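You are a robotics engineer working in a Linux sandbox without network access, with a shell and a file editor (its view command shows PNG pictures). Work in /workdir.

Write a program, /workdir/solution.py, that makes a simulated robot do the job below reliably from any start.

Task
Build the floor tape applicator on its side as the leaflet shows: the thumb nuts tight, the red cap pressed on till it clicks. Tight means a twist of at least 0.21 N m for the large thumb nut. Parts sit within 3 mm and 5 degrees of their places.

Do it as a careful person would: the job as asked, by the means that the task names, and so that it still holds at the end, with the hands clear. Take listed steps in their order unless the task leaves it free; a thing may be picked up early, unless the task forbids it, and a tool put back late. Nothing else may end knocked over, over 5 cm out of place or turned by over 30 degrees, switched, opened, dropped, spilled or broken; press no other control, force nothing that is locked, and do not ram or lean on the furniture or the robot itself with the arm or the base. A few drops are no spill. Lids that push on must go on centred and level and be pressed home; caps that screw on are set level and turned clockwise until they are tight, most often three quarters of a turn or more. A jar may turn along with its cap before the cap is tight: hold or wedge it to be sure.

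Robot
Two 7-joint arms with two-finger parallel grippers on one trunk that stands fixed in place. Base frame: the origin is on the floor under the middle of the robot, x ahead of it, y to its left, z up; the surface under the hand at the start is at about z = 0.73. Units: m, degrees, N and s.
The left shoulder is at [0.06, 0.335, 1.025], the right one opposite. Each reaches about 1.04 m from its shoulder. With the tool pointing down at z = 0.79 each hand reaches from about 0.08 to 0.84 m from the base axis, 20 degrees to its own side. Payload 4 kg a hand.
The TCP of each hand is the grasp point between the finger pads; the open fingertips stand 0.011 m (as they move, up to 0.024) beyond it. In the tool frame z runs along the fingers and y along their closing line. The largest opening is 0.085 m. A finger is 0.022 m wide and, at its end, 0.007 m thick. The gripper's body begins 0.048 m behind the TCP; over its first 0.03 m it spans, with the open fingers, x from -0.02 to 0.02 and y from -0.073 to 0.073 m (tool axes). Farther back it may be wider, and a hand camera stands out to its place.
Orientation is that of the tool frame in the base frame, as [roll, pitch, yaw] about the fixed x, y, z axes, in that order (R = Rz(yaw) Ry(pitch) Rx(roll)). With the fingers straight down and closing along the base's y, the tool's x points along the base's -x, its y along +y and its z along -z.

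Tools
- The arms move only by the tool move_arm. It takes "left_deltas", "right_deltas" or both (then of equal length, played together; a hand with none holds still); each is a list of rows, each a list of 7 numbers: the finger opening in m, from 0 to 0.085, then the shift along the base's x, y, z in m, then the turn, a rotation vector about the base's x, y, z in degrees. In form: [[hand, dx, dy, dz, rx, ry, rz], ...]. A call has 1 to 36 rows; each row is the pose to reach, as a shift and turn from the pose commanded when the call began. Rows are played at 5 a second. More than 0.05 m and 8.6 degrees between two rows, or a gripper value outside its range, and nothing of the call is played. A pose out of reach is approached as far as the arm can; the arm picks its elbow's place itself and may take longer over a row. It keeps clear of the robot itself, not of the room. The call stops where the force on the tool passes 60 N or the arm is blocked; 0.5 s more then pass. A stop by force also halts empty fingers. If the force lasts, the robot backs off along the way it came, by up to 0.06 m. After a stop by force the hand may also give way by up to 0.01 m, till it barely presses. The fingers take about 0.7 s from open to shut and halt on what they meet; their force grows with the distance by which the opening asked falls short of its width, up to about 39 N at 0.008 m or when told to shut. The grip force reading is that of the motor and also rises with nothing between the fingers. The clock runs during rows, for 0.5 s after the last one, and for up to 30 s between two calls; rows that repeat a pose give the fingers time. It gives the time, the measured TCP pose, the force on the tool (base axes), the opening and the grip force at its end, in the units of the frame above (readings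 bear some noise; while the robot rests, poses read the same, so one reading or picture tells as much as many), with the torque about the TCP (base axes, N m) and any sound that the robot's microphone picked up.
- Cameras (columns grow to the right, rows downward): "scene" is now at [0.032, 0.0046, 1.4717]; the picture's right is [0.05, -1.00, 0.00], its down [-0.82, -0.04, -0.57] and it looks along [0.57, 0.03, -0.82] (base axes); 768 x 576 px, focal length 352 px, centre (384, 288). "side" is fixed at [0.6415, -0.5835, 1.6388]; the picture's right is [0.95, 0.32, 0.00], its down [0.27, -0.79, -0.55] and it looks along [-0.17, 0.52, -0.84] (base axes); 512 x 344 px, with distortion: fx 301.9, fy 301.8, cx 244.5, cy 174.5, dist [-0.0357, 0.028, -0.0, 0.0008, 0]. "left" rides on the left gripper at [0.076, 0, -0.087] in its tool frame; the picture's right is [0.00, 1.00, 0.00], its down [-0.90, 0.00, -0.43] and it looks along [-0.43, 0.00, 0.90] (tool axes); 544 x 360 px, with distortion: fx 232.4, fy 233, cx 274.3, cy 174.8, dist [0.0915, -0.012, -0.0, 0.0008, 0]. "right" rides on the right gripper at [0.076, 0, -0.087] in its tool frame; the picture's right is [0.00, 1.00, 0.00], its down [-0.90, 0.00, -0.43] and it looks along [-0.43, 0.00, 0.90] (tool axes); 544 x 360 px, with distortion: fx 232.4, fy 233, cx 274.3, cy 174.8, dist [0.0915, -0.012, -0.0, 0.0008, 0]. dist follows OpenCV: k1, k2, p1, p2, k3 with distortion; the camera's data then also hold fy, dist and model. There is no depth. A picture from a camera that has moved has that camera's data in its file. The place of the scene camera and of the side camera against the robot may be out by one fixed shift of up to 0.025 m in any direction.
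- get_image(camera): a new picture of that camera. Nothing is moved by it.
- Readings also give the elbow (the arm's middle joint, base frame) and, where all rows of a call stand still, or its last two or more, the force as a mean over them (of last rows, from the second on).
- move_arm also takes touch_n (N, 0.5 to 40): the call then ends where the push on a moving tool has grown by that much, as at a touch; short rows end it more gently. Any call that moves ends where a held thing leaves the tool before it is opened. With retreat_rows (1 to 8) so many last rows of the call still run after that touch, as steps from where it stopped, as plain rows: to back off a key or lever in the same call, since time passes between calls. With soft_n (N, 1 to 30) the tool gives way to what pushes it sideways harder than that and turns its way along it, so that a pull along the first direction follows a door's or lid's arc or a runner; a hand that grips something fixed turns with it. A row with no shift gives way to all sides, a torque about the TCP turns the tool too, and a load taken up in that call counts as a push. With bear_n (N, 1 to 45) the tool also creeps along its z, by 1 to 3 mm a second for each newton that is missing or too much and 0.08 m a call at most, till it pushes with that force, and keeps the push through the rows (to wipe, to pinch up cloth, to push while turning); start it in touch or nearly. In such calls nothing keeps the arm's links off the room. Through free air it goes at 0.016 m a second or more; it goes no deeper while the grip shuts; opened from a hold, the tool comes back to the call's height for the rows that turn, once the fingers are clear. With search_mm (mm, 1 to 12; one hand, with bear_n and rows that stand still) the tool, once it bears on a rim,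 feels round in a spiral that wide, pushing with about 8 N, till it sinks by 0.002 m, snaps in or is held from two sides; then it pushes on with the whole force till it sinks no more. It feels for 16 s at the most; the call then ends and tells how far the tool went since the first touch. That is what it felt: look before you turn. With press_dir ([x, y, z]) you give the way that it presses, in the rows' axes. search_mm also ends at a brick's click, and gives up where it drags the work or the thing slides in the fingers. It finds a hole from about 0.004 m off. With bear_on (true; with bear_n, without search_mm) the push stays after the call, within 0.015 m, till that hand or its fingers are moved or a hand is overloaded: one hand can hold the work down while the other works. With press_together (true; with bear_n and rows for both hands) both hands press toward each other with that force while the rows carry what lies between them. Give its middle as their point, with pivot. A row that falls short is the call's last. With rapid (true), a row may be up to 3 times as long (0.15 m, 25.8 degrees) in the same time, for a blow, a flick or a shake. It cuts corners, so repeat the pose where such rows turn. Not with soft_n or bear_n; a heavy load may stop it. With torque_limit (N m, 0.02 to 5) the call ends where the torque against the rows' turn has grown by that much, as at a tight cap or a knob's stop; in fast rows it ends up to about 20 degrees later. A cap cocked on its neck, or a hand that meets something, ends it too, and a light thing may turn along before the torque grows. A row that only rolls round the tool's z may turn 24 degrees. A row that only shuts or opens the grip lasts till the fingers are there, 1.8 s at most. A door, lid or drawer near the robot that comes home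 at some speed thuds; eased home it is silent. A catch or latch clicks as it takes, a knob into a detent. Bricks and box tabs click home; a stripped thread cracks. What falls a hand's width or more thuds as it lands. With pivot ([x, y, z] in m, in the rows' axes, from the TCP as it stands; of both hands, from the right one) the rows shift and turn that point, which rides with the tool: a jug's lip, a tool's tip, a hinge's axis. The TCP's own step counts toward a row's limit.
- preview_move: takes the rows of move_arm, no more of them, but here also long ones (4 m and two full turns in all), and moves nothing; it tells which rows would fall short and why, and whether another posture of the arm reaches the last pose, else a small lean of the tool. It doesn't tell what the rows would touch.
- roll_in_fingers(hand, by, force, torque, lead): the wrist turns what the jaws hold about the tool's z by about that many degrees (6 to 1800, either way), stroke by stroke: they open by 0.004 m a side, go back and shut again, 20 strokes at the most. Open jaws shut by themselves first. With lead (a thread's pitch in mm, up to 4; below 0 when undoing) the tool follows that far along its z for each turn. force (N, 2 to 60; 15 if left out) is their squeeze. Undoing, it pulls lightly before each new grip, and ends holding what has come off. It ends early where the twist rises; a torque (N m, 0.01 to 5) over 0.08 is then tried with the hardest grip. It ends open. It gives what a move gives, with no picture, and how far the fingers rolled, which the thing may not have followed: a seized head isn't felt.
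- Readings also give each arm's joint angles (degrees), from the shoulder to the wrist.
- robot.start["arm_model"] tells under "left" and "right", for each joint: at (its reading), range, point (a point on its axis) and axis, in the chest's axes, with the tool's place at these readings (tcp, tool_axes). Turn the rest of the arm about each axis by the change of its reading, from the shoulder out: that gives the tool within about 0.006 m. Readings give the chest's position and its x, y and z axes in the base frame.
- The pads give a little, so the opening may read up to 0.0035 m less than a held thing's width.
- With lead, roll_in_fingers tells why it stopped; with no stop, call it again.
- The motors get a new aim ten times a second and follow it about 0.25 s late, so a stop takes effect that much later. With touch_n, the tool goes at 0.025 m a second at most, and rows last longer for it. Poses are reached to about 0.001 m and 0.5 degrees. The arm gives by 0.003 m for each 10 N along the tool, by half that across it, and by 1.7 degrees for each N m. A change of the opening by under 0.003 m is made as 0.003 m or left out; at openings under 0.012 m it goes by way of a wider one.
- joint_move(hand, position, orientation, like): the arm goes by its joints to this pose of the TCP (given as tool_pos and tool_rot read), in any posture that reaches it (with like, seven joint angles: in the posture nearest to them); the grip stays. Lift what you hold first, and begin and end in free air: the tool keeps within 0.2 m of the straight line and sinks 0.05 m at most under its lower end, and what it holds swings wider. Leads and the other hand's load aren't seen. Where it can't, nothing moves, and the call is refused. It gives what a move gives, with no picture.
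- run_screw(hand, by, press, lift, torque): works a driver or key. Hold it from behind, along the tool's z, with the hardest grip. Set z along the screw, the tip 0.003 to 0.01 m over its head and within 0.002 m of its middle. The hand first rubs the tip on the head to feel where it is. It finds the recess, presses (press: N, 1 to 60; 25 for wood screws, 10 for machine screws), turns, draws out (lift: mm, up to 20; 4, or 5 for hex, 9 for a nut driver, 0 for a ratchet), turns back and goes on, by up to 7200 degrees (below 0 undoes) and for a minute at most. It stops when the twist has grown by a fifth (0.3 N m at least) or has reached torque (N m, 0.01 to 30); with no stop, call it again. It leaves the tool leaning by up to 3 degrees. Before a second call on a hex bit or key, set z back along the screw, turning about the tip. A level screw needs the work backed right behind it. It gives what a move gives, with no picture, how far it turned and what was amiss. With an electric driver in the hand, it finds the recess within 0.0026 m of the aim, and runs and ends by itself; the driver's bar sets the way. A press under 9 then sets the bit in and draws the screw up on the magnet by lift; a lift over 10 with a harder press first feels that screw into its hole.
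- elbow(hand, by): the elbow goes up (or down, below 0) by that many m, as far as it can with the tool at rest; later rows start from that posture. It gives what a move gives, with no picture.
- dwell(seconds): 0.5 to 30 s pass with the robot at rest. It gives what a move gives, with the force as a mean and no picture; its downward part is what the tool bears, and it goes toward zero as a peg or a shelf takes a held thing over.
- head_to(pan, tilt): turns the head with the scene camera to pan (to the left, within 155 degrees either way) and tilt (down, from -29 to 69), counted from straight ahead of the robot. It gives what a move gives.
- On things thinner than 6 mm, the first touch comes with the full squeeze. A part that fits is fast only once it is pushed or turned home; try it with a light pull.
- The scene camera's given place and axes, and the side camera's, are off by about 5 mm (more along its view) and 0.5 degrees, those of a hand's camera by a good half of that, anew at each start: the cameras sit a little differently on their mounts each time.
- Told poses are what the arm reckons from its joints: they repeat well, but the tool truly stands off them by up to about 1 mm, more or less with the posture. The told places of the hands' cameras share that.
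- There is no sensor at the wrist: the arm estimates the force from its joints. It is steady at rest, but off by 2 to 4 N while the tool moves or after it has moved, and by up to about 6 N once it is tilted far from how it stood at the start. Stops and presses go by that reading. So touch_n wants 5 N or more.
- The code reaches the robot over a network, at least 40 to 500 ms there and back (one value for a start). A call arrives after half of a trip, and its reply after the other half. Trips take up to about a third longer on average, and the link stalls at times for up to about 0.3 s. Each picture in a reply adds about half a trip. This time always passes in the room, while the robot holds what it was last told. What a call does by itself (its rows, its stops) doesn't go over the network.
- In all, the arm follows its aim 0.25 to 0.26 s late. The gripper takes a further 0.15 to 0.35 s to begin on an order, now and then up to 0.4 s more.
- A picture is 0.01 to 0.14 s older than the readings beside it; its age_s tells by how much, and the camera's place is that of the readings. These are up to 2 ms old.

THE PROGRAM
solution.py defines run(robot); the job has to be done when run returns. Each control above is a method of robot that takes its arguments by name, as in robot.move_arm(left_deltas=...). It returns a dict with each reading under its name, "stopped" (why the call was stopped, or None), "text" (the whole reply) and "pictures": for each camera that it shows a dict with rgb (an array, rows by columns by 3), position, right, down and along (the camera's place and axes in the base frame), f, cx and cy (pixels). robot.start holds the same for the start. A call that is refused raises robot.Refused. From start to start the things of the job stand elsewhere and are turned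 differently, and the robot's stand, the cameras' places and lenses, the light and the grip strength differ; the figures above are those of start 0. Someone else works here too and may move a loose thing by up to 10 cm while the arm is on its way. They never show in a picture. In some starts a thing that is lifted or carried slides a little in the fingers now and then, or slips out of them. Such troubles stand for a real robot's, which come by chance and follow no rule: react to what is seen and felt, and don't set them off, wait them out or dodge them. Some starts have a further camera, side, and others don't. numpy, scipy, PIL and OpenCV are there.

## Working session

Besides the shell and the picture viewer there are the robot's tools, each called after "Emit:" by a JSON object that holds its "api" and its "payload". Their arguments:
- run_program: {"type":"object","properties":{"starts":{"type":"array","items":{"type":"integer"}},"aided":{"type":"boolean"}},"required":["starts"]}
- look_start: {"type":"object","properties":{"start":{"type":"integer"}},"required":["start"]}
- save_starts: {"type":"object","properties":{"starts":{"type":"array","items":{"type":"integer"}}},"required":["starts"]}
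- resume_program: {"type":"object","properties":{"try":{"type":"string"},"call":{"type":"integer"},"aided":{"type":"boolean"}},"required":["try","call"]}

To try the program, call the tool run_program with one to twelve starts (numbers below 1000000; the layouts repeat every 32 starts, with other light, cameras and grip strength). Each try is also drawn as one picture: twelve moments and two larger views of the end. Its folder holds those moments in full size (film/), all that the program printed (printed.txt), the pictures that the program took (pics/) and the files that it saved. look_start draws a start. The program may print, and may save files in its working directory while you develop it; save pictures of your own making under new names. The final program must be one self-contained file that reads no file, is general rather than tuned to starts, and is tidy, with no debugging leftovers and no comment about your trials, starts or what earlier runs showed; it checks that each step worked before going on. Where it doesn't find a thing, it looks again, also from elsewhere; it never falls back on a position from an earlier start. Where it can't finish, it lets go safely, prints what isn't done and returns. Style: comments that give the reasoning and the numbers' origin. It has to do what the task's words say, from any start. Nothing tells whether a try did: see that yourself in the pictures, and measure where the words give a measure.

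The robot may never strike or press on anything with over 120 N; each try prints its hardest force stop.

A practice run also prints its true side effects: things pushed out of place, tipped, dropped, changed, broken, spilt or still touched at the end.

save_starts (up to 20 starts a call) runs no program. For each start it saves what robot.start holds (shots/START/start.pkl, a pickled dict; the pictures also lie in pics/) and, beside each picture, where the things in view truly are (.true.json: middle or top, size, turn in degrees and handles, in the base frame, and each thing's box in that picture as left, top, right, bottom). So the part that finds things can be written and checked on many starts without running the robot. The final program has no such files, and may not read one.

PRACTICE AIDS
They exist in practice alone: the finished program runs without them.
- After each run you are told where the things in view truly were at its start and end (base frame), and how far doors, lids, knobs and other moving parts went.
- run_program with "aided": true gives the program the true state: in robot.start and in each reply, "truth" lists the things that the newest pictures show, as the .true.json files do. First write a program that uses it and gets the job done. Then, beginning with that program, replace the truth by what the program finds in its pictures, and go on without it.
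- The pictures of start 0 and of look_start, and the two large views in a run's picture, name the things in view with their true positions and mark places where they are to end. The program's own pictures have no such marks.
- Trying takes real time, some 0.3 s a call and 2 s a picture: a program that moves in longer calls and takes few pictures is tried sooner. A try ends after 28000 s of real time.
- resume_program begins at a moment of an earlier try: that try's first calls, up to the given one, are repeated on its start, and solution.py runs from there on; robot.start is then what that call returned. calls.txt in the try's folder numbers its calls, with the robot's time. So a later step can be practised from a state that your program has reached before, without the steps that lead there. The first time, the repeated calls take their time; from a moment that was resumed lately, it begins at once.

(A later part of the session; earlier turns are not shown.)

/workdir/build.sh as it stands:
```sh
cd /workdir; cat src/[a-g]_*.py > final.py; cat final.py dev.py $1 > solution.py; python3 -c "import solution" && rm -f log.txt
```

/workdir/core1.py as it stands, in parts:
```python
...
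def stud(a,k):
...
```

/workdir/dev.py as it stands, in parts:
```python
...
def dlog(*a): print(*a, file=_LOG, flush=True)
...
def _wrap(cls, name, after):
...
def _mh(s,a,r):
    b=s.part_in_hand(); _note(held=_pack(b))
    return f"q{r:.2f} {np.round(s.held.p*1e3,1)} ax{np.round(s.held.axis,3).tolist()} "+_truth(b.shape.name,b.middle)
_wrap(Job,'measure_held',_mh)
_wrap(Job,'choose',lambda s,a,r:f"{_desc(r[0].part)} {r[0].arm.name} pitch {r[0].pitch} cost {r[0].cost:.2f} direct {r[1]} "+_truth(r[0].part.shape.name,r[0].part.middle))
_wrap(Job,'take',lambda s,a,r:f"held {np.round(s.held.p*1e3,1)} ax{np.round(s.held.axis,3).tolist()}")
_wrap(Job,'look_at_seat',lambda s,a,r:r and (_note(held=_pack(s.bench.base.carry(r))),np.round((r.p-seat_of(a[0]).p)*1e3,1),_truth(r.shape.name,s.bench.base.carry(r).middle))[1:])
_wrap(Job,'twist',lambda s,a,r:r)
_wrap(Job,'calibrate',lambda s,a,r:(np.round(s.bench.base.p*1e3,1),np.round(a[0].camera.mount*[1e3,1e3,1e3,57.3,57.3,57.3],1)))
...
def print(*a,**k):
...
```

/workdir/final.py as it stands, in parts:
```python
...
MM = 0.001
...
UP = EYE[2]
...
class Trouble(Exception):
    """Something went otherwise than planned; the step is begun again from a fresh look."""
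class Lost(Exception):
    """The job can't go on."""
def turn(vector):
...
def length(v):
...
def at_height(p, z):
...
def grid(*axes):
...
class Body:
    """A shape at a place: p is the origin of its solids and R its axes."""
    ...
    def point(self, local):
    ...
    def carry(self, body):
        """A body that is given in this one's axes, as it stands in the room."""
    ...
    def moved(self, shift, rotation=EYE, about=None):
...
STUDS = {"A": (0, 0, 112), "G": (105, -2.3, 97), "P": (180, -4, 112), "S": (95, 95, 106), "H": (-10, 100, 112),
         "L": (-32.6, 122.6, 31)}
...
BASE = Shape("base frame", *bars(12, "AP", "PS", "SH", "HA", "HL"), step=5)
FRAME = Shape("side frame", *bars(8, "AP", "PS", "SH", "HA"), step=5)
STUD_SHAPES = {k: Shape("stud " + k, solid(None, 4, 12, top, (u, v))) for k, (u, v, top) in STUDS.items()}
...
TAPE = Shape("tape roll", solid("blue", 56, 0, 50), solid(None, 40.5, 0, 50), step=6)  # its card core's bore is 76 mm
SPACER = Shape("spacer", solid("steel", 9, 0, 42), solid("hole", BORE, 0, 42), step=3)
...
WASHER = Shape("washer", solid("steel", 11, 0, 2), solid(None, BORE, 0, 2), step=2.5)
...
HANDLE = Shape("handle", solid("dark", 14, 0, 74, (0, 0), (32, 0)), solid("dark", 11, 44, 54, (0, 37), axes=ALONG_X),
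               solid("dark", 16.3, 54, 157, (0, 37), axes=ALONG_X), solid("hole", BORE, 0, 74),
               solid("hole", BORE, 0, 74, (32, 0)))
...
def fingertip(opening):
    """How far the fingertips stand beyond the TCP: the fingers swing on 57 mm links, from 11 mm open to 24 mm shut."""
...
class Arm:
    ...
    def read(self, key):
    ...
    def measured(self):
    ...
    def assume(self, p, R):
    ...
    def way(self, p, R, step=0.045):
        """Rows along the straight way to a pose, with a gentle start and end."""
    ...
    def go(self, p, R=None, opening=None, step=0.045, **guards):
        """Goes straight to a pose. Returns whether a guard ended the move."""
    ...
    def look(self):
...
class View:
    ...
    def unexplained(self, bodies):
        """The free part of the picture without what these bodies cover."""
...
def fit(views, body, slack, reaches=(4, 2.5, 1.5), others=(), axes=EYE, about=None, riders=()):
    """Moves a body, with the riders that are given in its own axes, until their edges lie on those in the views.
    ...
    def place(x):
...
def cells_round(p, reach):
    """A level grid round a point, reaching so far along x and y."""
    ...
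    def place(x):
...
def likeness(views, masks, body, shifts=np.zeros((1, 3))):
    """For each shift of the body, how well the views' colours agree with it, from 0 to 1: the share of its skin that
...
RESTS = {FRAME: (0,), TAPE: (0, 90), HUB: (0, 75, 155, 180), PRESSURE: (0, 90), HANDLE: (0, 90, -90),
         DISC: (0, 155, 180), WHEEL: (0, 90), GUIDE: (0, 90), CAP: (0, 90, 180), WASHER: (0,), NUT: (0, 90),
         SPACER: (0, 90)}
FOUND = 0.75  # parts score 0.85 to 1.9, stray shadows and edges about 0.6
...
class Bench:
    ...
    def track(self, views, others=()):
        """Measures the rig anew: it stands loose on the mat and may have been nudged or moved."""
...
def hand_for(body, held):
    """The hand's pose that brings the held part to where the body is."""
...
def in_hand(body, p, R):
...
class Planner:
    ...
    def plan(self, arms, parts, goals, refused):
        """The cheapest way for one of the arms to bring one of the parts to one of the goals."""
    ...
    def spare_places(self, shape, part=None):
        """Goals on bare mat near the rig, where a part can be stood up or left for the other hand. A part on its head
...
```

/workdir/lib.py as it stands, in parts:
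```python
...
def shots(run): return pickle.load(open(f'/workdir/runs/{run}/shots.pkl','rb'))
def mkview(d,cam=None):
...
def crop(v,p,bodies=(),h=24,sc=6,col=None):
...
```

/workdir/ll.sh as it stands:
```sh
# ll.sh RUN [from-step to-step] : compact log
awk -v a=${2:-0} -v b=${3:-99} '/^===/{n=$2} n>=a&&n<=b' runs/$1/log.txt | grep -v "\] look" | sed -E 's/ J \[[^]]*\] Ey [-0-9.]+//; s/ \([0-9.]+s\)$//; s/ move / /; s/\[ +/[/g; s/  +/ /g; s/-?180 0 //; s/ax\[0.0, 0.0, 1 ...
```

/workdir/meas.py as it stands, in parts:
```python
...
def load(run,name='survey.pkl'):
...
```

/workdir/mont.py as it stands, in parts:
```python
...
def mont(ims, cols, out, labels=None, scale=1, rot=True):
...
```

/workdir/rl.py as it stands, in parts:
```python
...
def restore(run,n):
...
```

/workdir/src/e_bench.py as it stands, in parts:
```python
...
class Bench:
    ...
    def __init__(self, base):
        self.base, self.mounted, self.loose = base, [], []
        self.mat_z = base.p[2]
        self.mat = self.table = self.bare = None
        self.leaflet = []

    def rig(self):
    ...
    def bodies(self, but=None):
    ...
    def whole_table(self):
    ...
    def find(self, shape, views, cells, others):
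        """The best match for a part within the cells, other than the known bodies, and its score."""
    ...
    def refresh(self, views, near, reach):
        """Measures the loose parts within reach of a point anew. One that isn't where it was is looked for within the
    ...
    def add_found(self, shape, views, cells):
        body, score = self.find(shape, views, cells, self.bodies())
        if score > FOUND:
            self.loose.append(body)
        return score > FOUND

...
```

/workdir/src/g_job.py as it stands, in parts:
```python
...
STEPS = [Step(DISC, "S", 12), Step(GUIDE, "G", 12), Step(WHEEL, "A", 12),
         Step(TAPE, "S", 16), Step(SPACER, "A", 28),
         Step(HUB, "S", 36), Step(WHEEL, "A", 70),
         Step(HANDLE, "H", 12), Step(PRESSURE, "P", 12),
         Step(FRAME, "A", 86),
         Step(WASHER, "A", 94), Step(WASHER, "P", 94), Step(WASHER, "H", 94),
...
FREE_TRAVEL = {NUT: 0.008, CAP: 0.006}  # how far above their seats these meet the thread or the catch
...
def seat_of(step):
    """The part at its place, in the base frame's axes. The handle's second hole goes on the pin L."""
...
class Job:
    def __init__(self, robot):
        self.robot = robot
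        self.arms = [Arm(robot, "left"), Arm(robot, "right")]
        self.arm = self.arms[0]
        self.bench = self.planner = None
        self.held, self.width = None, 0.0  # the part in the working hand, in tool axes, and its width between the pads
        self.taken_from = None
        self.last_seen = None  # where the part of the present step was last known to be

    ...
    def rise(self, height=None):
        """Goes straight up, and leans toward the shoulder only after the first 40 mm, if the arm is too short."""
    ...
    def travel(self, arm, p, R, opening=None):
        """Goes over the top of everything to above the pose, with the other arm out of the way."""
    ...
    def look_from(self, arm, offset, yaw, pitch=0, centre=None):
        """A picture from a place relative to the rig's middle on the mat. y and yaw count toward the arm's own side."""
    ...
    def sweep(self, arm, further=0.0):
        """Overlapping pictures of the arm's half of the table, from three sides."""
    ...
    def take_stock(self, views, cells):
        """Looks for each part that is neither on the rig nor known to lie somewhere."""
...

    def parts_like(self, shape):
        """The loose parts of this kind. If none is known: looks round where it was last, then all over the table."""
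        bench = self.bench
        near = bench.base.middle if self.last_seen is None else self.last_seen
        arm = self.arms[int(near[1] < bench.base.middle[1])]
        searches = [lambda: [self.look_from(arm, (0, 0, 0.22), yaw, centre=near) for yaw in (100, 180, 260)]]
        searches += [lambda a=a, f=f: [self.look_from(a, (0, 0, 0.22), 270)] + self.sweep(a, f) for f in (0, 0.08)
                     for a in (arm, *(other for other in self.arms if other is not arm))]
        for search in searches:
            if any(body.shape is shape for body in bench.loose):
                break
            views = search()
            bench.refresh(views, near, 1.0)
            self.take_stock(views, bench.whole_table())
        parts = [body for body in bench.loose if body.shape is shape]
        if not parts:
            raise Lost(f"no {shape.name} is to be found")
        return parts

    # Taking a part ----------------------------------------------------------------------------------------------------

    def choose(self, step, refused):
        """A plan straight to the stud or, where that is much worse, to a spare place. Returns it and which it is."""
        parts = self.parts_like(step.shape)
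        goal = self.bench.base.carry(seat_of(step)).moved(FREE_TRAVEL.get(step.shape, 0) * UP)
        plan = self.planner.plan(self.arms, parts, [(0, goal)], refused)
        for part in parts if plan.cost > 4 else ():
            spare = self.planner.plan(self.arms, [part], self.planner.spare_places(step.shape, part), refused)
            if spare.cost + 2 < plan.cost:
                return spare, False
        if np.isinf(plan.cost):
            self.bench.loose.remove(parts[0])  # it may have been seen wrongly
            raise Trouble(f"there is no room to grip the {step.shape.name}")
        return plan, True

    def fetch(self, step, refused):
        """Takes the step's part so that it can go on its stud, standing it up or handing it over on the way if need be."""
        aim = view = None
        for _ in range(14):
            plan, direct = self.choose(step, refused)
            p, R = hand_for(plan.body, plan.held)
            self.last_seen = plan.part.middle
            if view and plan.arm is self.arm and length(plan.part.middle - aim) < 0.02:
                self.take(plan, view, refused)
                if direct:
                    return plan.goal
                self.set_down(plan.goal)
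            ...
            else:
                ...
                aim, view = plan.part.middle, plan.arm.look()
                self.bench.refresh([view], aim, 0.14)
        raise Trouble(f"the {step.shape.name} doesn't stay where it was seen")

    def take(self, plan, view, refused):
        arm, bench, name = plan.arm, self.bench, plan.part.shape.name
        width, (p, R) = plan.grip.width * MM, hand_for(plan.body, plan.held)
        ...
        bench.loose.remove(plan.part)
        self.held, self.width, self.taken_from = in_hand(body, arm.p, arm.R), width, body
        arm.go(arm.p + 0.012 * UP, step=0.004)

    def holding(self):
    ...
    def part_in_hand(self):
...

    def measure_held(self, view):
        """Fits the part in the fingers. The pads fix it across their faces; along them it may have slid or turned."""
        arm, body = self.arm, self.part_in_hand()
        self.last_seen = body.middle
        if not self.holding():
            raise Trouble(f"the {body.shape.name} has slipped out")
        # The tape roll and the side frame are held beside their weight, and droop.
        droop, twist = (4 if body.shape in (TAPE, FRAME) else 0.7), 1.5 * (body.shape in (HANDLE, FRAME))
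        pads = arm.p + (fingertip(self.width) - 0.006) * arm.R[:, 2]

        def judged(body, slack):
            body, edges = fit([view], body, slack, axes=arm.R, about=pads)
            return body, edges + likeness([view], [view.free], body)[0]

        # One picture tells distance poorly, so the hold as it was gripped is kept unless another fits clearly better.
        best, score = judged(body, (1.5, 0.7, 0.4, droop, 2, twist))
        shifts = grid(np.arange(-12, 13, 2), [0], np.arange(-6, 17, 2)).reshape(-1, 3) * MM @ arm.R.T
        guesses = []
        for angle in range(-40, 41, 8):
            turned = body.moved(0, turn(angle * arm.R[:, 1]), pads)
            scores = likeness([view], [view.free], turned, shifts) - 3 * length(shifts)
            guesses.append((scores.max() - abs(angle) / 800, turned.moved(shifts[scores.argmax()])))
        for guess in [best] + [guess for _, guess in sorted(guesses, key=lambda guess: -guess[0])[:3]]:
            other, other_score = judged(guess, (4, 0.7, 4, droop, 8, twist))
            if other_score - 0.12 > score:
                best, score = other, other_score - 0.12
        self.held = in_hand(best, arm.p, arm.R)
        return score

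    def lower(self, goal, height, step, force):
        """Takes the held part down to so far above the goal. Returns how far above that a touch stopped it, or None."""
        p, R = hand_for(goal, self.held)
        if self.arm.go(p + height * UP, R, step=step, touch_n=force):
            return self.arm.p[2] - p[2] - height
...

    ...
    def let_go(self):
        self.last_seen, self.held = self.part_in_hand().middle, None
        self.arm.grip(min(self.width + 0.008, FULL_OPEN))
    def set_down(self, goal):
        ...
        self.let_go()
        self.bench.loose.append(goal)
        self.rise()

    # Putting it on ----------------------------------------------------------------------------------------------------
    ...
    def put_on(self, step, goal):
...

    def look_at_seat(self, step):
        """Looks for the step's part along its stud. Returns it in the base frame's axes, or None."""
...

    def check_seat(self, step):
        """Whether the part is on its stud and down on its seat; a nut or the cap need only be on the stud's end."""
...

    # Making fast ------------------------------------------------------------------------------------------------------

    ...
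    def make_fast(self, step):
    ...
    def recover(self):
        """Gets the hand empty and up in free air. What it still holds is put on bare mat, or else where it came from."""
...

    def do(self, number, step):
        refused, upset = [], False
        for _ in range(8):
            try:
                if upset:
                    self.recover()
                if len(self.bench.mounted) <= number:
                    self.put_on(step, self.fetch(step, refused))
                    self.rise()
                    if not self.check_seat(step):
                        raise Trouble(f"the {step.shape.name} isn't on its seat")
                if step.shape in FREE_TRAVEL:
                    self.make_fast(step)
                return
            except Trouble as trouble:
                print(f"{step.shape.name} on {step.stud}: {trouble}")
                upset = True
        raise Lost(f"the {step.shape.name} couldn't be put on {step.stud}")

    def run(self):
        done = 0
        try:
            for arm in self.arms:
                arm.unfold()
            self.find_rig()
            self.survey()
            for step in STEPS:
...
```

```bash
cd /workdir && cat > lc.sh <<'E'
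# only the notes, stops and troubles
./ll.sh $1 $2 $3 | grep -v "^\[.*Tz [-0-9.]* g [0-9.]* [0-9.]* \({[^}]*} \)\?$" | sed -E 's/stopped in row ([0-9]+) \((left|right) hand\): the /STOP\1 /' | cut -c1-${4:-150}
E
chmod +x lc.sh; ./lc.sh 021_start0 4 4 | head -16; echo; ./lc.sh 021_start4 1 1; ./lc.sh 021_start4 7 11
```

```text
=== 4 spacer A call 131 t274.4
 # choose spacer [685.5 246.6 759.6] ax[0.0, 0.02, 1.0] left pitch 0 cost 0.44 direct True err [-0.5 -0.4 -1.4] T0 y-58.0
 # choose spacer [685.9 246.6 761. ] ax[0.0, -0.0, 1.0] left pitch 0 cost 0.24 direct True err [-0.1 -0.4 -0. ] T0 y-58.0
 # take held [0. -0. 45.4] ax[0.0, -0.0, -1.0]
 # measure_held q1.31 [-0.7 -0.1 45.5] ax[0.021, -0.003, -1.0] err [0.5 -1.1 -0.1] T0 y-39.0
 # track [437.5 99.2 739.9] -90.01 q0.90 
 # measure_held q1.39 [-1.3 -0.9 45.5] ax[0.021, -0.001, -1.0] err [1.1 -0.1 -0.1] T2 y-40.0
 # track [437.9 99.2 739.9] -89.97 q0.89 
 # track [437.4 99. 739.8] -89.99 q0.89 
 # look_at_seat None
!!! spacer on A: the spacer isn't on its seat
 # add_found ('spacer', np.False_)
 # add_found ('spacer', 'spacer [722. 96.6 751. ] ')
 # choose spacer [722. 96.6 751. ]  left pitch -12 cost 2.37 direct True err [284. -2.4 -38. ] T0 y-49.0
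!!! spacer on A: there is no room to grip the spacer
 # add_found ('spacer', 'spacer [315. 18.3 740.3] ax[0.21, -0.98, 0.07]')

=== 1 guide roller G call 69 t153.7
 # choose guide roller [385.9 -179.8 776.7]  right pitch 0 cost 0.24 direct True err [-0.1 0.2 -0.3] T0 y105.0
 # choose guide roller [385.5 -179.7 776.7]  right pitch 0 cost 0.18 direct True err [-0.5 0.3 -0.3] T0 y105.0
 # take held [0. 0. 73.3] ax[0.0, 0.0, -1.0]
[78] t168.4 r [385.3 -180.1 912.7] [90] F [0. -0.9 -1.1] Tz -0.11 g 0.0 33.7 STOP5 held thing left the tool; the comma 
!!! guide roller on G: the right arm was stopped: STOP5 held thing left the tool; the commanded pose is now the measured one
 # add_found ('guide roller', 'guide roller [386.3 -179.7 776.7] ')
 # choose guide roller [386.3 -179.7 776.7]  right pitch 0 cost 0.24 direct True err [-0.7 0.3 -0.3] T0 y113.0
 # choose guide roller [386.2 -179.8 776.7]  right pitch 0 cost 0.24 direct True err [-0.8 0.2 -0.3] T0 y113.0
 # take held [0. 0. 73.3] ax[0.0, 0.0, -1.0]
 # measure_held q1.35 [-0.1 0.7 73.3] ax[0.009, -0.005, -1.0] err [-0.2 -0.4 -0.3] T0 y-156.0
 # track [437.6 50.5 739.7] -89.80 q0.91 
 # measure_held q1.35 [-0.2 0.9 73.3] ax[0.009, -0.009, -1.0] err [-0.5 -0.7 -1.3] T1 y-156.0
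 # track [437.5 50.4 739.8] -89.79 q0.90 
 # track [437.4 50.8 739.7] -89.79 q0.88 
 # look_at_seat (array([-0.4, 0. , -1.4]), 'err [-0.5 0. -1.7] T0 y-157.0')
=== 7 handle H call 210 t415.1
 # choose handle [573.3 313.5 776.7] ax[0.0, -0.0, 1.0] left pitch 0 cost 0.40 direct True err [0.3 -0.5 -0.3] T0 y-90.0
 # choose handle [573.7 313.9 776.7]  left pitch 0 cost 0.40 direct True err [0.7 -0.1 -0.3] T0 y-90.0
 # take held [25. 0. 72.9] ax[-0.0, 0.0, -1.0]
 # measure_held q1.66 [22.5 -1.2 73.3] ax[0.025, 0.011, -1.0] err [2.1 0.3 -2.6] T1 y45.0
 # track [438.1 48.9 739.5] -89.83 q0.63 
 # measure_held q1.53 [22.8 -0. 73. ] ax[0.022, 0.009, -1.0] err [1.9 0.4 -2.3] T1 y45.0
 # track [438.3 49.1 739.5] -89.80 q0.62 
 # track [437.9 48.2 739.3] -89.60 q0.60 
 # look_at_seat (array([-0.7, -0.1, -0.6]), 'err [1.1 -0.5 -1.2] T1 y46.0')
=== 8 pressure roller P call 233 t463.8
 # choose pressure roller [472.7 -234.6 776.7]  right pitch 0 cost 0.37 direct True err [-0.3 0.4 -0.3] T0 y-90.0
 # choose pressure roller [472.9 -235.1 776.7]  right pitch 0 cost 0.17 direct True err [-0.1 -0.1 -0.3] T0 y-90.0
 # take held [-0.1 0.1 62.1] ax[0.002, -0.002, -1.0]
 # measure_held q1.62 [-0.5 -0.2 62.1] ax[0.002, -0.007, -1.0] err [-0.4 -0.1 -0.2] T1 y-104.0
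 # track [436.9 50.1 739.7] -89.74 q0.89 
 # measure_held q1.51 [-0.5 0.4 61.8] ax[-0.011, -0.003, -1.0] err [-0.2 -0.1 -1.1] T0 y-104.0
 # track [437.4 49.7 739.7] -89.81 q0.90 
 # track [437.4 49.9 739.7] -89.76 q0.82 
 # look_at_seat (array([0.2, 0. , 1.5]), 'err [0.2 -0.3 1.2] T0 y-105.0')
=== 9 side frame A call 254 t503.0
 # choose side frame [447.3 295.4 751.7] ax[0.0, -0.0, 1.0] left pitch 0 cost 0.40 direct True err [1.3 0.4 -0.3] T0 y-90.0
 # choose side frame [447.1 294.4 751.7] ax[-0.0, -0.0, 1.0] left pitch 0 cost 0.20 direct True err [1.1 -0.6 -0.3] T0 y-90.0
 # take held [-45.9 98.2 19.4] ax[0.005, 0.005, -1.0]
 # measure_held q1.25 [-47.8 98.7 17.7] ax[-0.001, -0.014, -1.0] err [2.7 0.2 -0.8] T0 y-90.0
 # track [437.8 48.9 739. ] -89.76 q0.63 
 # measure_held q1.44 [-47.2 99.3 18.3] ax[0.002, -0.006, -1.0] err [1.7 0.5 -1.5] T1 y-90.0
 # track [437.7 49.1 738.9] -89.76 q0.63 
[272] t537.5 l [534.8 -1.8 844. ] [-93] F [0.7 1.9 0.9] Tz 0.0 g 27.9 41.6 {'touch_n': 6} STOP7 force on the tool changed by as much 
 # track [437.8 49. 739. ] -89.95 q0.65 
 # look_at_seat (array([0.7, -0.2, -0.4]), 'err [0.7 -0.8 -1.5] T0 y-90.0')
=== 10 washer A call 275 t541.0
 # choose washer [668.6 -154.3 748.7]  right pitch 0 cost 0.59 direct True err [0.6 0.7 -0.3] T0 y-90.0
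 # choose washer [667.5 -155.2 748.7]  right pitch 0 cost 0.39 direct True err [-0.5 -0.2 -0.3] T0 y-90.0
 # take held [0. -0. 21.3] ax[-0.002, 0.002, -1.0]
 # measure_held q1.11 [0.1 0.6 21.3] ax[-0.017, 0.001, -1.0] err [-0.4 0.4 -0.3] T1 y150.0
 # track [436.5 49.3 739.4] -89.82 q0.83 
 # measure_held q1.36 [-0. 0.4 21.3] ax[-0.011, 0.001, -1.0] err [-0.5 0.4 -0.6] T1 y150.0
 # track [436.3 49. 739.5] -89.84 q0.83 
 # track [436.5 49.3 739.4] -89.83 q0.82 
 # look_at_seat (array([-0.3, 0.1, -0.5]), 'err [-1.4 0.6 -1.1] T0 y150.0')
=== 11 washer P call 297 t581.2
 # choose washer [667.6 -100. 748.7]  right pitch 0 cost 0.35 direct True err [-0.4 0. -0.3] T0 y-90.0
 # choose washer [667.3 -99.2 748.7]  right pitch 0 cost 0.35 direct True err [-0.7 0.8 -0.3] T0 y-90.0
 # take held [0.1 0.7 22.5] ax[0.003, -0.002, -1.0]
 # measure_held q1.36 [-1. 0.7 23.1] ax[-0.102, -0.002, -0.995] err [-1.9 -1.4 -1.1] T0 y-31.0
 # track [437. 49.4 739.8] -89.93 q0.79 
 # measure_held q1.38 [-4.5 0.2 26.9] ax[-0.023, -0.001, -1.0] err [-4.3 -3.2 -4.6] T6 y-31.0
 # track [437. 49.3 739.9] -89.85 q0.64 
 # measure_held q1.86 [-4.5 0.4 27. ] ax[-0.032, -0.002, -0.999] err [-4.5 -2.9 -5.2] T2 y-31.0
 # track [436.8 49.4 739.8] -89.86 q0.71 
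[315] t610.6 r [437.9 -127.2 871.9] [-180 2 30] F [-0.6 -0.5 2.5] Tz 0.02 g 20.4 42.0 {'touch_n': 10} STOP2 force on the tool changed by as muc 
[317] t616.9 r [438.4 -127.1 871.6] [180 2 30] F [-0.9 -1.3 0.9] Tz 0.0 g 20.4 41.7 {'touch_n': 10} STOP2 force on the tool changed by as muc 
 # measure_held q1.42 [-5.2 0. 26.8] ax[-0.002, -0.001, -1.0] err [-4.5 -3.6 -6. ] T7 y-37.0
 # track [437.3 49.4 739.8] -89.90 q0.69 
[323] t626.0 r [438.1 -128.3 871.6] [30] F [0.1 -1.6 1.9] Tz 0.06 g 20.4 41.6 {'touch_n': 10} STOP2 force on the tool changed by as muc 
[325] t632.3 r [437.8 -127.9 869.8] [30] F [-1.5 -1.3 0.3] Tz -0.1 g 20.4 42.3 {'touch_n': 10} STOP2 force on the tool changed by as muc 
 # measure_held q1.10 [-11.3 0. 21.9] ax[-0.631, -0.001, -0.776] err [-10.2 -6. -2.6] T17 y-38.0
 # track [437.2 49.5 739.8] -89.88 q0.73 
 # measure_held q1.39 [0.7 0.3 18.6] ax[0.087, -0.001, -0.996] err [-0.6 -0.6 0.5] T55 y-166.0
 # track [437. 50.2 739.9] -89.71 q0.71 
 # measure_held q1.02 [-7.6 0.6 18.6] ax[-0.627, -0.001, -0.779] err [-5.1 -7.4 0.1] T11 y-22.0
 # track [437.4 49.5 739.9] -89.94 q0.82 
!!! washer on P: the washer has slid too far in the fingers
[337] t662.6 r [589.2 -166.7 765.6] [-180 -5 45] F [-1.2 -0.2 0.3] Tz 0.03 g 20.4 41.9 {'touch_n': 7} STOP35 force on the tool changed by as mu 
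 # choose washer [667.3 -44.1 748.7]  right pitch 0 cost 0.32 direct True err [-0.7 0.9 -0.3] T0 y-90.0
 # choose washer [667.3 -44.1 748.7]  right pitch 0 cost 0.32 direct True err [-0.7 0.9 -0.3] T0 y-90.0
 # take held [0. 0. 21.3] ax[0.0, 0.0, -1.0]
 # measure_held q1.64 [-0.4 -0.1 21.3] ax[-0.02, 0.0, -1.0] err [-0.8 -0.8 -0.3] T0 y-90.0
 # track [437.5 49.3 739.8] -89.94 q0.82 
 # measure_held q1.65 [-0.8 -0.2 21.3] ax[-0.049, 0.0, -0.999] err [-1.6 -0.9 -0.2] T1 y-90.0
 # track [437.3 49.4 740. ] -89.88 q0.71 
[354] t690.4 r [434.8 -129.7 870.5] [180 3 45] F [-1.2 -1.5 -0.8] Tz -0.01 g 21.9 41.7 {'touch_n': 6} STOP11 force on the tool changed by as mu 
 # measure_held q1.69 [0.6 -0.3 19.3] ax[-0.087, -0.0, -0.996] err [-0.5 0.5 0.7] T3 y-90.0
 # track [437.2 49.5 740. ] -89.90 q0.70 
 # track [437.7 49.7 740. ] -89.97 q0.76 
 # look_at_seat (array([0.3, 0.2, 0. ]), 'err [-0.1 0.3 -0. ] T0 y-91.0')
```

```bash
cd /workdir && cat > t27.py <<'E'
from rl import *
import sys
# held/seat crops: run, shot numbers
def notes(d,k): return [x[k] for x in d.get('notes',[]) if k in x]
SH={s.name:s for s in (BASE,*RESTS,*STUD_SHAPES.values())}
ims=[];lab=[]
for spec in sys.argv[2:]:
    run,ns=spec.split(':'); D={d['n']:d for d in shots(run)}
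    for n in map(int,ns.split(',')):
        d=D[n]; v=mkview(d); H=[Body(SH[t[0]],t[1],t[2]) for t in notes(d,'held')]
        if not H: H=[Body(SH[t[0]],t[1],t[2]) for o in notes(d,'others') for t in o]
        h=int(sys.argv[1]); ims.append(crop(v,H[0].middle if H else d['hand'][0]+0.02*d['hand'][1][:,2],H[:1],h,max(1,160//h))); lab.append(n)
mont(ims,4,'v/a.png',lab)
E
grep "look" runs/021_start4/log.txt | awk -F'[][]' '$2>283&&$2<362{printf $2" "}'; grep "look" runs/021_start0/log.txt | awk -F'[][]' '$2>140&&$2<156{printf $2" "}'
```

```text
288 290 297 299 301 308 310 312 320 328 332 335 341 343 350 352 357 143 145 152 154 
```

```bash
cd /workdir && OMP_NUM_THREADS=1 python3 t27.py 40 021_start4:288,290,297,308,310,312,320,328,332,350,352 021_start0:152
```

```text
(no output)
```

View /workdir/v/a.png

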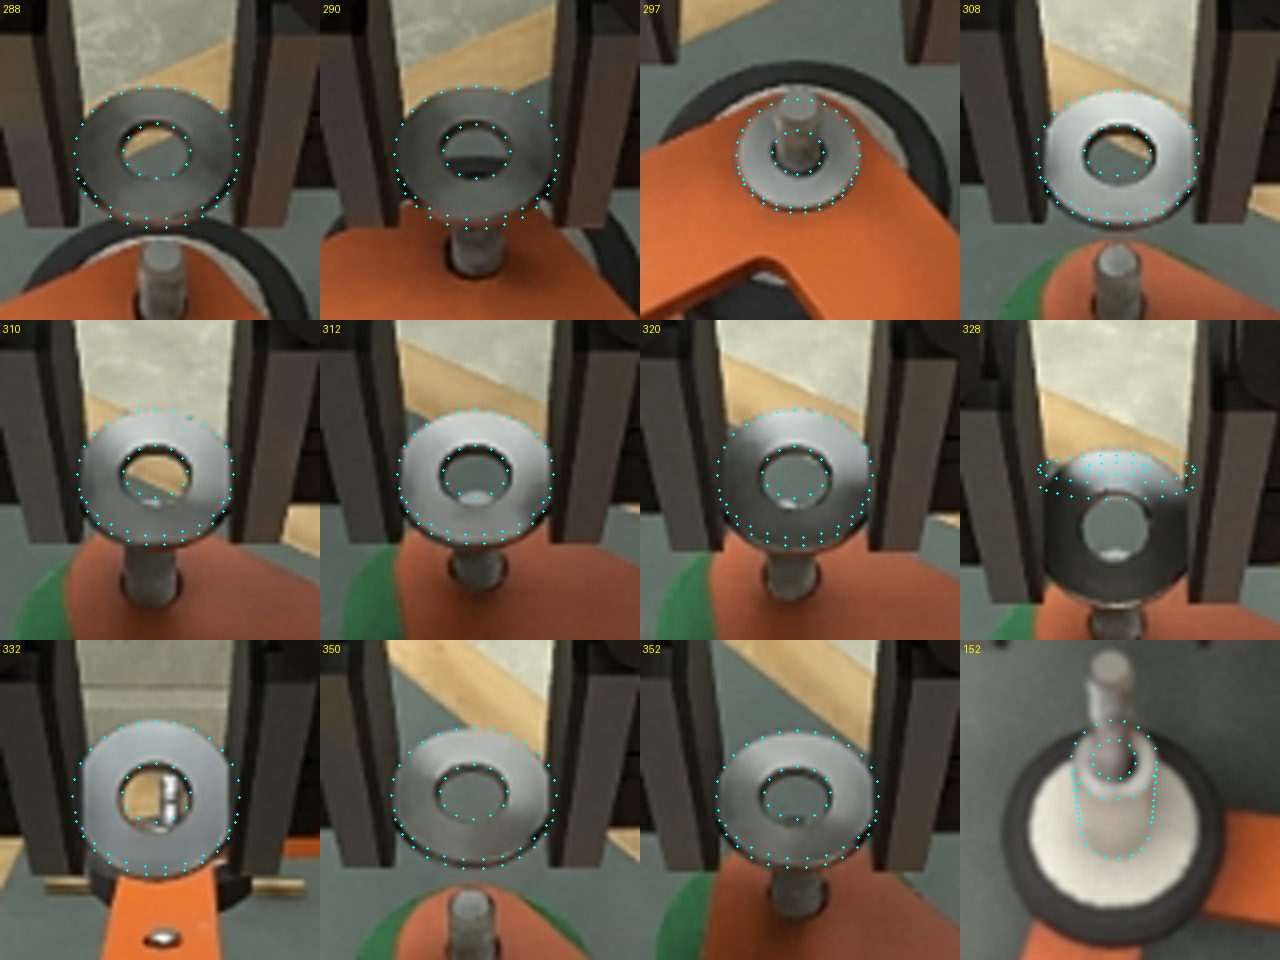

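```bash
cd /workdir && ./ll.sh 021_start4 12 12 | grep -E "choose|touch_n|g 0\.|g 2[0-3]|!!!" | cut -c1-150 | head -32
```

```text
 # choose washer [590.1 -165. 740.7]  right pitch 0 cost 0.65 direct True err [-0.9 0. -0.3] T0 y-22.0
 # choose washer [590. -164.6 740.7]  right pitch 0 cost 0.64 direct True err [-1. 0.4 -0.3] T0 y-22.0
[375] t723.5 r [589.8 -164.3 764.2] [-75] F [0.7 -1.7 2.3] Tz 0.05 g 33.9 0.1 {'touch_n': 8} 
[376] t725.4 r [590.4 -164.4 766.3] [-75] F [0.5 -2.7 5.7] Tz -0.06 g 0.0 32.1 
!!! washer on H: the fingers shut to 0 mm on the washer
 # choose washer [590. -164.6 740.7]  right pitch 0 cost 0.70 direct True err [-1. 0.4 -0.3] T0 y-22.0
 # choose washer [589.6 -164.7 740.7]  right pitch 0 cost 0.70 direct True err [-0.4 0.3 -0.3] T0 y-22.0
[384] t738.9 r [588.6 -165.3 764.2] [-15] F [-0.4 -1.5 2.1] Tz -0.04 g 33.9 0.0 {'touch_n': 8} 
[385] t740.6 r [589.3 -165.6 766.1] [-15] F [1.1 -1.9 5.7] Tz 0.01 g 0.0 32.1 
!!! washer on H: the fingers shut to 0 mm on the washer
 # choose washer [589.6 -164.7 740.7]  right pitch 0 cost 0.87 direct True err [-0.4 0.3 -0.3] T0 y-22.0
 # choose washer [593. -164.7 740.7]  right pitch 0 cost 0.88 direct True err [-1. -0.7 -0.3] T0 y-39.0
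[393] t755.0 r [593.5 -164.9 764.1] [60] F [-2. -1.2 2.1] Tz 0.05 g 33.9 0.2 {'touch_n': 8} 
[394] t756.9 r [594.2 -165.2 766.3] [60] F [-1.1 -0.9 3.5] Tz 0.03 g 0.0 31.6 
!!! washer on H: the fingers shut to 0 mm on the washer
 # choose washer [593. -164.7 740.7]  right pitch 0 cost 2.35 direct True err [-1. -0.7 -0.3] T0 y-39.0
 # choose washer [613.2 -173.9 740.7]  right pitch 0 cost 0.75 direct True err [-0.8 0.1 -0.3] T180 y170.0
 # choose washer [613.2 -174.1 740.7]  right pitch 0 cost 0.75 direct True err [-0.8 -0.1 -0.3] T180 y170.0
[404] t772.1 r [613.2 -174.1 764.1] [30] F [0.9 -2.8 0.4] Tz 0.01 g 33.9 0.0 {'touch_n': 8} 
[405] t773.8 r [613.8 -174.1 766.2] [30] F [-1.6 -2.3 3.9] Tz -0.08 g 0.0 31.6 
!!! washer on H: the fingers shut to 0 mm on the washer
 # choose washer [613.2 -174.1 740.7]  right pitch 0 cost 0.81 direct True err [-0.8 -0.1 -0.3] T180 y170.0
 # choose washer [612.5 -170.6 740.7]  right pitch 0 cost 0.69 direct True err [-0.5 0.4 -0.3] T180 y175.0
[413] t787.4 r [612.3 -171.6 764. ] [-30] F [-1.5 -3.5 2.8] Tz 0.03 g 33.9 0.1 {'touch_n': 8} 
[414] t788.8 r [612.1 -171.4 764.2] [-30] F [-0.4 -1.5 3.2] Tz 0.16 g 0.0 32.0 stopped in row 2 (right hand): the held thing left the tool; the comma 
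!!! washer on H: the right arm was stopped: stopped in row 2 (right hand): the held thing left the tool; the commanded pose is now the measured one
 # choose washer [612.5 -170.6 740.7]  right pitch 0 cost 0.69 direct True err [-0.5 0.4 -0.3] T180 y175.0
 # choose washer [628.4 -147. 740.7]  right pitch 0 cost 0.70 direct True err [-0.6 0. -0.3] T180 y165.0
 # choose washer [628.4 -147.3 740.7]  right pitch 0 cost 0.70 direct True err [-0.6 -0.3 -0.3] T180 y165.0
[424] t802.9 r [628.5 -147.7 764.3] [-30] F [-0.8 0.3 1.3] Tz 0.02 g 33.9 0.0 {'touch_n': 8} 
[425] t805.0 r [628.9 -147.7 766.3] [-30] F [-1.8 0.3 2.7] Tz -0.1 g 0.0 32.1 
!!! washer on H: the fingers shut to 0 mm on the washer
```

```bash
cd /workdir && python3 - <<'E'
p='src/g_job.py'; s=open(p).read()
a=s.index("    def measure_held(self, view):"); b=s.index("    def lower(self, goal")
s=s[:a]+'''    def measure_held(self, view):
        """Fits the part in the fingers. The pads fix it across their faces; along them it may have slid or turned."""
        arm, body, grip = self.arm, self.part_in_hand(), self.grip
        self.last_seen = body.middle
        if not self.holding():
            raise Trouble(f"the {body.shape.name} has slipped out")
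        # The tape roll and the side frame are held beside their weight, and droop. A washer pivots between the pads.
        droop, twist = (4 if body.shape in (TAPE, FRAME) else 0.7), 1.5 * (body.shape in (HANDLE, FRAME))
        pivot = body.point(np.array(grip.point) * MM)
        ends = np.array([(*grip.point[:2], grip.low), (*grip.point[:2], grip.high)]) * MM

        def judged(body, slack, doubt):
            body, edges = fit([view], body, slack, axes=arm.R, about=pivot)
            on_pads = ((body.point(ends) - arm.p) @ arm.R[:, 2]).min() < fingertip(self.width)
            return body, (edges + likeness([view], [view.free], body)[0]) * on_pads - doubt

        # One picture tells distance poorly. So the part is taken to sit as it was gripped, unless it fits clearly better
        # when slid the way that its weight pulls, or far better when moved in any other way.
        fits = [judged(body, (1.5, 0.5, 0.3, droop, 5 if body.shape is WASHER else 2, twist), 0)]
        for sideways, doubt in ((0, 0.15), (12, 0.4)):
            shifts = grid(np.arange(-sideways, sideways + 1, 2), [0], np.arange(-6, 17, 2)).reshape(-1, 3) * MM @ arm.R.T
            guesses = []
            for angle in range(-48, 49, 8):
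                turned = body.moved(0, turn(angle * arm.R[:, 1]), pivot)
                scores = likeness([view], [view.free], turned, shifts) - 3 * length(shifts)
                guesses.append((scores.max() - abs(angle) / 800, turned.moved(shifts[scores.argmax()])))
            guesses = [body] + [guess for _, guess in sorted(guesses, key=lambda guess: -guess[0])[:3]]
            fits += [judged(guess, (0.3 + sideways / 3, 0.5, 4, droop, 8, twist), doubt) for guess in guesses]
        best, score = max(fits, key=lambda result: result[1])
        self.held = in_hand(best, arm.p, arm.R)
        return score

'''+s[b:]
s=s.replace("self.held, self.width, self.taken_from = in_hand(body, arm.p, arm.R), width, body","self.held, self.grip, self.width, self.taken_from = in_hand(body, arm.p, arm.R), plan.grip, width, body")
s=s.replace("        self.taken_from = None\n","        self.grip = self.taken_from = None\n")
a=s.index("    def look_at_seat(self, step):"); b=s.index("    def check_seat(self, step):")
s=s[:a]+'''    def on_stud(self, step, views):
        """Looks for the step's part along its stud. Returns the best match in the base frame's axes, and its score."""
        bench = self.bench
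        seat, rig = bench.base.carry(seat_of(step)), bench.rig()
        masks = [view.unexplained([body for body in rig if body.shape in STUD_SHAPES.values()]) for view in views]
        shifts = np.arange(0, STUDS[step.stud][2] - step.seat, 2)[:, None] * MM * UP
        hung = seat.moved(shifts[likeness(views, masks, seat, shifts).argmax()])
        fits = []
        for guess, slack, doubt in ((seat, (5, 5, 0.5) if step.shape is TAPE else (0.5, 0.5, 3), 0),
                                    (hung, (5, 5, 4) if step.shape is TAPE else (0.5, 0.5, 4), 0.1)):
            body, edges = fit(views, guess, (*slack, 0, 0, 2 * (step.shape is HANDLE)), others=rig)
            fits.append((in_hand(body, bench.base.p, bench.base.R), edges + likeness(views, masks, body)[0] - doubt))
        return max(fits, key=lambda result: result[1])

    def look_at_seat(self, step):
        view = self.arm.look()
        self.bench.track([view], [self.bench.base.carry(seat_of(step))])
        body, score = self.on_stud(step, [view])
        return body if score > FOUND else None

'''+s[b:]
open(p,'w').write(s)
E
cat > t28.py <<'E'
from rl import *
import sys
SH={s.name:s for s in (BASE,*RESTS,*STUD_SHAPES.values())}
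res={}
for run in sys.argv[1:]:
    S=pickle.load(open(f'runs/{run}/state.pkl','rb')); calls=sorted(S)
    for c in calls[1:]:
        n=S[c]['n']; b,V,D=restore(run,n)
        if c not in D: continue
        j=Job.__new__(Job); j.bench=b; v=V(c); full=list(b.mounted)
        b.mounted=full[:-1]; body,q=j.on_stud(STEPS[n-1],[v]); res.setdefault(n-1,[[],[]])[0].append(f'{q:.2f}({(body.p[2]-STEPS[n-1].seat*MM)*1e3:.0f})')
        b.mounted=full; k=[i for i in range(n,len(STEPS)) if STEPS[i].stud==STEPS[n-1].stud or n>9 and STEPS[i].shape is WASHER][:1]
        k+=[i for i in range(n,min(n+4,len(STEPS))) if STEPS[i].seat==12]
        for i in set(k): res.setdefault(i,[[],[]])[1].append(f'{j.on_stud(STEPS[i],[v])[1]:.2f}')
for i in sorted(res): print(STEPS[i].shape.name,STEPS[i].stud,'present',*res[i][0],'| absent',*res[i][1])
E
OMP_NUM_THREADS=1 python3 t28.py 018_start0 021_start0 021_start4 014_start0
```

```text
spool disc S present 1.53(-1) 1.44(-1) 1.51(-1) | absent
guide roller G present 1.76(-1) 1.49(-1) 1.79(-2) | absent 0.23 0.21 0.32
wheel A present 1.87(0) 1.85(-1) 1.86(-1) | absent 0.26 -0.03 0.04 0.05 0.09 -0.00
tape roll S present 1.75(-0) 1.76(-0) 1.71(-0) | absent 0.13 0.08 0.11
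spacer A present 0.78(0) 0.83(-2) | absent 0.35 -0.03 0.15
spool hub S present 1.71(-1) 1.80(-1) | absent 0.55 0.49 0.43
wheel A present 1.52(-1) 1.59(-2) | absent 0.11 0.04
handle H present 1.36(-1) | absent 0.14 0.04 -0.07 0.11 0.05 0.18 0.07 -0.12 0.08
pressure roller P present 1.83(2) | absent 0.00 0.01 0.10 0.00 0.07 0.00 0.00
side frame A present 1.65(-0) | absent -0.03 -0.16
washer A present 1.28(-0) | absent 0.39
washer P present 1.63(0) | absent 1.22 0.00
washer H present | absent 0.17 0.00
red cap S present | absent 0.33 0.19
```

```bash
cd /workdir && python3 - <<'E'
p='src/g_job.py'; s=open(p).read()
a=s.index("    def look_at_seat(self, step):"); b=s.index("    # Making fast")
s=s[:a]+'''    def look_at_seat(self, step):
        """The step's part on its stud, or None if it isn't to be seen there from here or from two other sides."""
        arm, bench = self.arm, self.bench
        for yaw in (None, 120, 240):
            seat = bench.base.carry(seat_of(step))
            view = arm.look() if yaw is None else self.look_from(arm, (0, 0, 0.19), yaw, centre=seat.p)
            bench.track([view], [seat])
            body, score = self.on_stud(step, [view])
            if score > (0.55 if step.shape is SPACER else FOUND):  # steel on a white wheel has little contrast
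                return body
        return None

    def check_seat(self, step):
        """Counts the part as mounted if it is down on its seat; a nut or the cap need only be on the stud's end."""
        body, seat = self.look_at_seat(step), seat_of(step)
        if body is None:
            raise Trouble(f"the {step.shape.name} isn't on its stud")
        self.lost_at = None
        beside = 0.0035 if step.shape is TAPE else 0.002  # the hub's tapered end will centre the roll
        if length((body.p - seat.p)[:2]) > beside or body.p[2] - seat.p[2] > 0.003 + 1.4 * FREE_TRAVEL.get(step.shape, 0):
            self.bench.loose.append(self.bench.base.carry(body))
            raise Trouble(f"the {step.shape.name} isn't down on its seat")
        self.bench.mounted.append(body if step.shape in FREE_TRAVEL else seat)

'''+s[b:]
a=s.index("    def parts_like(self, shape):"); b=s.index("    # Taking a part")
s=s[:a]+'''    def look_round(self, near):
        """Looks from three sides for what has fallen or been moved near this place."""
        arm = self.arms[int(near[1] < self.bench.base.middle[1])]
        views = [self.look_from(arm, (0, 0, 0.21), yaw, centre=near) for yaw in (100, 180, 260)]
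        self.bench.refresh(views, near, 0.15)
        self.take_stock(views, cells_round(at_height(near, self.bench.mat_z), 0.2))

    def parts_like(self, shape):
        """The loose parts of this kind. If none is known, both arms look all over the table, and then further out."""
        bench = self.bench
        for further, arm in ((f, a) for f in (0, 0.08) for a in sorted(self.arms, key=lambda arm: arm.parked)):
            if not any(body.shape is shape for body in bench.loose):
                views = [self.look_from(arm, (0, 0, 0.22), 270)] + self.sweep(arm, further)
                bench.refresh(views, bench.base.middle, 1.0)
                self.take_stock(views, bench.whole_table())
        parts = [body for body in bench.loose if body.shape is shape]
        if not parts:
            raise Lost(f"no {shape.name} is to be found")
        return parts

'''+s[b:]
s=s.replace('''            self.bench.loose.remove(parts[0])  # it may have been seen wrongly
''','''            self.bench.loose.remove(parts[0])
            self.bench.doubted.append(parts[0])  # it may have been something else
''')
s=s.replace('''            self.last_seen = plan.part.middle
''','')
s=s.replace('''        self.last_seen = body.middle
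''','')
s=s.replace('''        self.last_seen = None  # where the part of the present step was last known to be''','''        self.lost_at = None  # where a part left the hand that has not been seen since''')
s=s.replace("self.last_seen, self.held = self.part_in_hand().middle, None","self.lost_at, self.held = self.part_in_hand().middle, None")
s=s.replace('''        self.bench.loose.append(goal)
        self.rise()''','''        self.bench.loose.append(goal)
        self.lost_at = None
        self.rise()''')
s=s.replace('''                self.bench.refresh([view], aim, 0.14)
''','''                self.bench.refresh([view], aim, 0.14)
                if not any(body.shape is step.shape for body in self.bench.loose):
                    self.look_round(aim)
                    view = None
''')
a=s.index("    def do(self, number, step):"); b=s.index("    def run(self):")
s=s[:a]+'''    def do(self, number, step):
        """Does one step, going on from whatever state a mishap leaves."""
        bench, refused, checked = self.bench, [], False
        bench.doubted = []
        for _ in range(12):
            try:
                self.recover()
                if self.lost_at is not None:
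                    if not checked and length((self.lost_at - bench.base.carry(seat_of(step)).middle)[:2]) < 0.03:
                        checked = True
                        self.check_seat(step)
                    else:
                        near, self.lost_at = self.lost_at, None
                        self.look_round(near)
                if len(bench.mounted) <= number:
                    checked = False
                    self.put_on(step, self.fetch(step, refused))
                    continue
                if step.shape in FREE_TRAVEL:
                    self.make_fast(step)
                return
            except Trouble as trouble:
                print(f"{step.shape.name} on {step.stud}: {trouble}")
        raise Lost(f"the {step.shape.name} couldn't be put on {step.stud}")

'''+s[b:]
s=s.replace('''        arm = self.arm
        arm.assume(*arm.measured())
        if self.holding():''','''        arm = self.arm
        if self.holding():''')
open(p,'w').write(s)
p='src/e_bench.py'; s=open(p).read()
s=s.replace("        self.leaflet = []\n","        self.leaflet, self.doubted = [], []\n")
s=s.replace("body, score = self.find(shape, views, cells, self.bodies())","body, score = self.find(shape, views, cells, self.bodies() + self.doubted)")
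open(p,'w').write(s)
p='dev.py'; s=open(p).read()
s=s.replace('''    return f"q{r:.2f} {np.round(s.held.p*1e3,1)} ax''','''    T=[t for t in (_SHOTS[-1]['truth'] or []) if b.shape.name.split()[-1] in t['name']]
    tv=T and np.round((min((np.array(t['centre']) for t in T),key=lambda c:length(c-b.middle))-s.arm.p)@s.arm.R*1e3-s._m0*1e3,0)
    return f"slid{tv} q{r:.2f} {np.round(s.held.p*1e3,1)} ax''')
s=s.replace('''_wrap(Job,'take',lambda s,a,r:f"held''','''_wrap(Job,'take',lambda s,a,r:setattr(s,'_m0',s.held.middle) or f"held''')
s=s.replace("_wrap(Job,'twist'","_wrap(Job,'on_stud',lambda s,a,r:round(r[1],2))\n_wrap(Job,'twist'")
open(p,'w').write(s)
E
cat > exp6.py <<'E'
def _exp(self,n,step):
    step=STEPS[10]; b=self.bench
    part=min([x for x in b.loose if x.shape is WASHER],key=lambda x:x.p[1]); arm=self.arms[1]
    def tr(tag):
        arm.look(); T=min([t for t in _SHOTS[-1]['truth'] if 'washer' in t['name']],key=lambda t:length(np.array(t['centre'])-arm.p)); dlog('   >>',tag,T['centre'],T['tilt']); return np.array(T['centre'])
    plan=self.planner.plan([arm],[part],self.planner.spare_places(WASHER,part),[])
    self.travel(arm,*hand_for(plan.body,plan.held),0.05); self.take(plan,arm.look(),[]); self.set_down(plan.goal)
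    R=arm.R
    for tipz,op,cl in [(t,o,c) for t in (0.3,-0.5,-1.2) for o,c in ((26,21),(26,18),(26,0),(32,20))]*1:
        dlog('== variant',tipz,op,cl)
        c=tr('before'); p=at_height(c,b.mat_z+tipz*MM+fingertip(0.022))
        arm.go(p+0.015*UP,R,op*MM); arm.go(p,step=0.003)
        try:
            arm.grip(cl*MM); arm.go(p+0.015*UP,step=0.004); tr('lifted')
            if arm.read('finger_gap')>0.015 and cl>0: arm.grip(0); tr('squeezed')
            arm.go(p+0.001*UP,step=0.004)
        except Trouble as t: dlog('trouble',t)
        arm.grip(0.03); arm.go(p+0.03*UP)
    raise Lost('exp')
_do3=Job.do
def _pick(self,n,step):
    k=self.robot.start['left_tool_pos']
    return (_exp if length(np.array(k)-_K)<0.002 else _do3)(self,n,step)
Job.do=_pick
E
python3 - <<'E' >> exp6.py
import pickle
print('_K=np.array(',list(map(float,pickle.load(open('shots/13/start.pkl','rb'))['left_tool_pos'])),')')
E
./build.sh exp6.py
```

```text
(no output)
```

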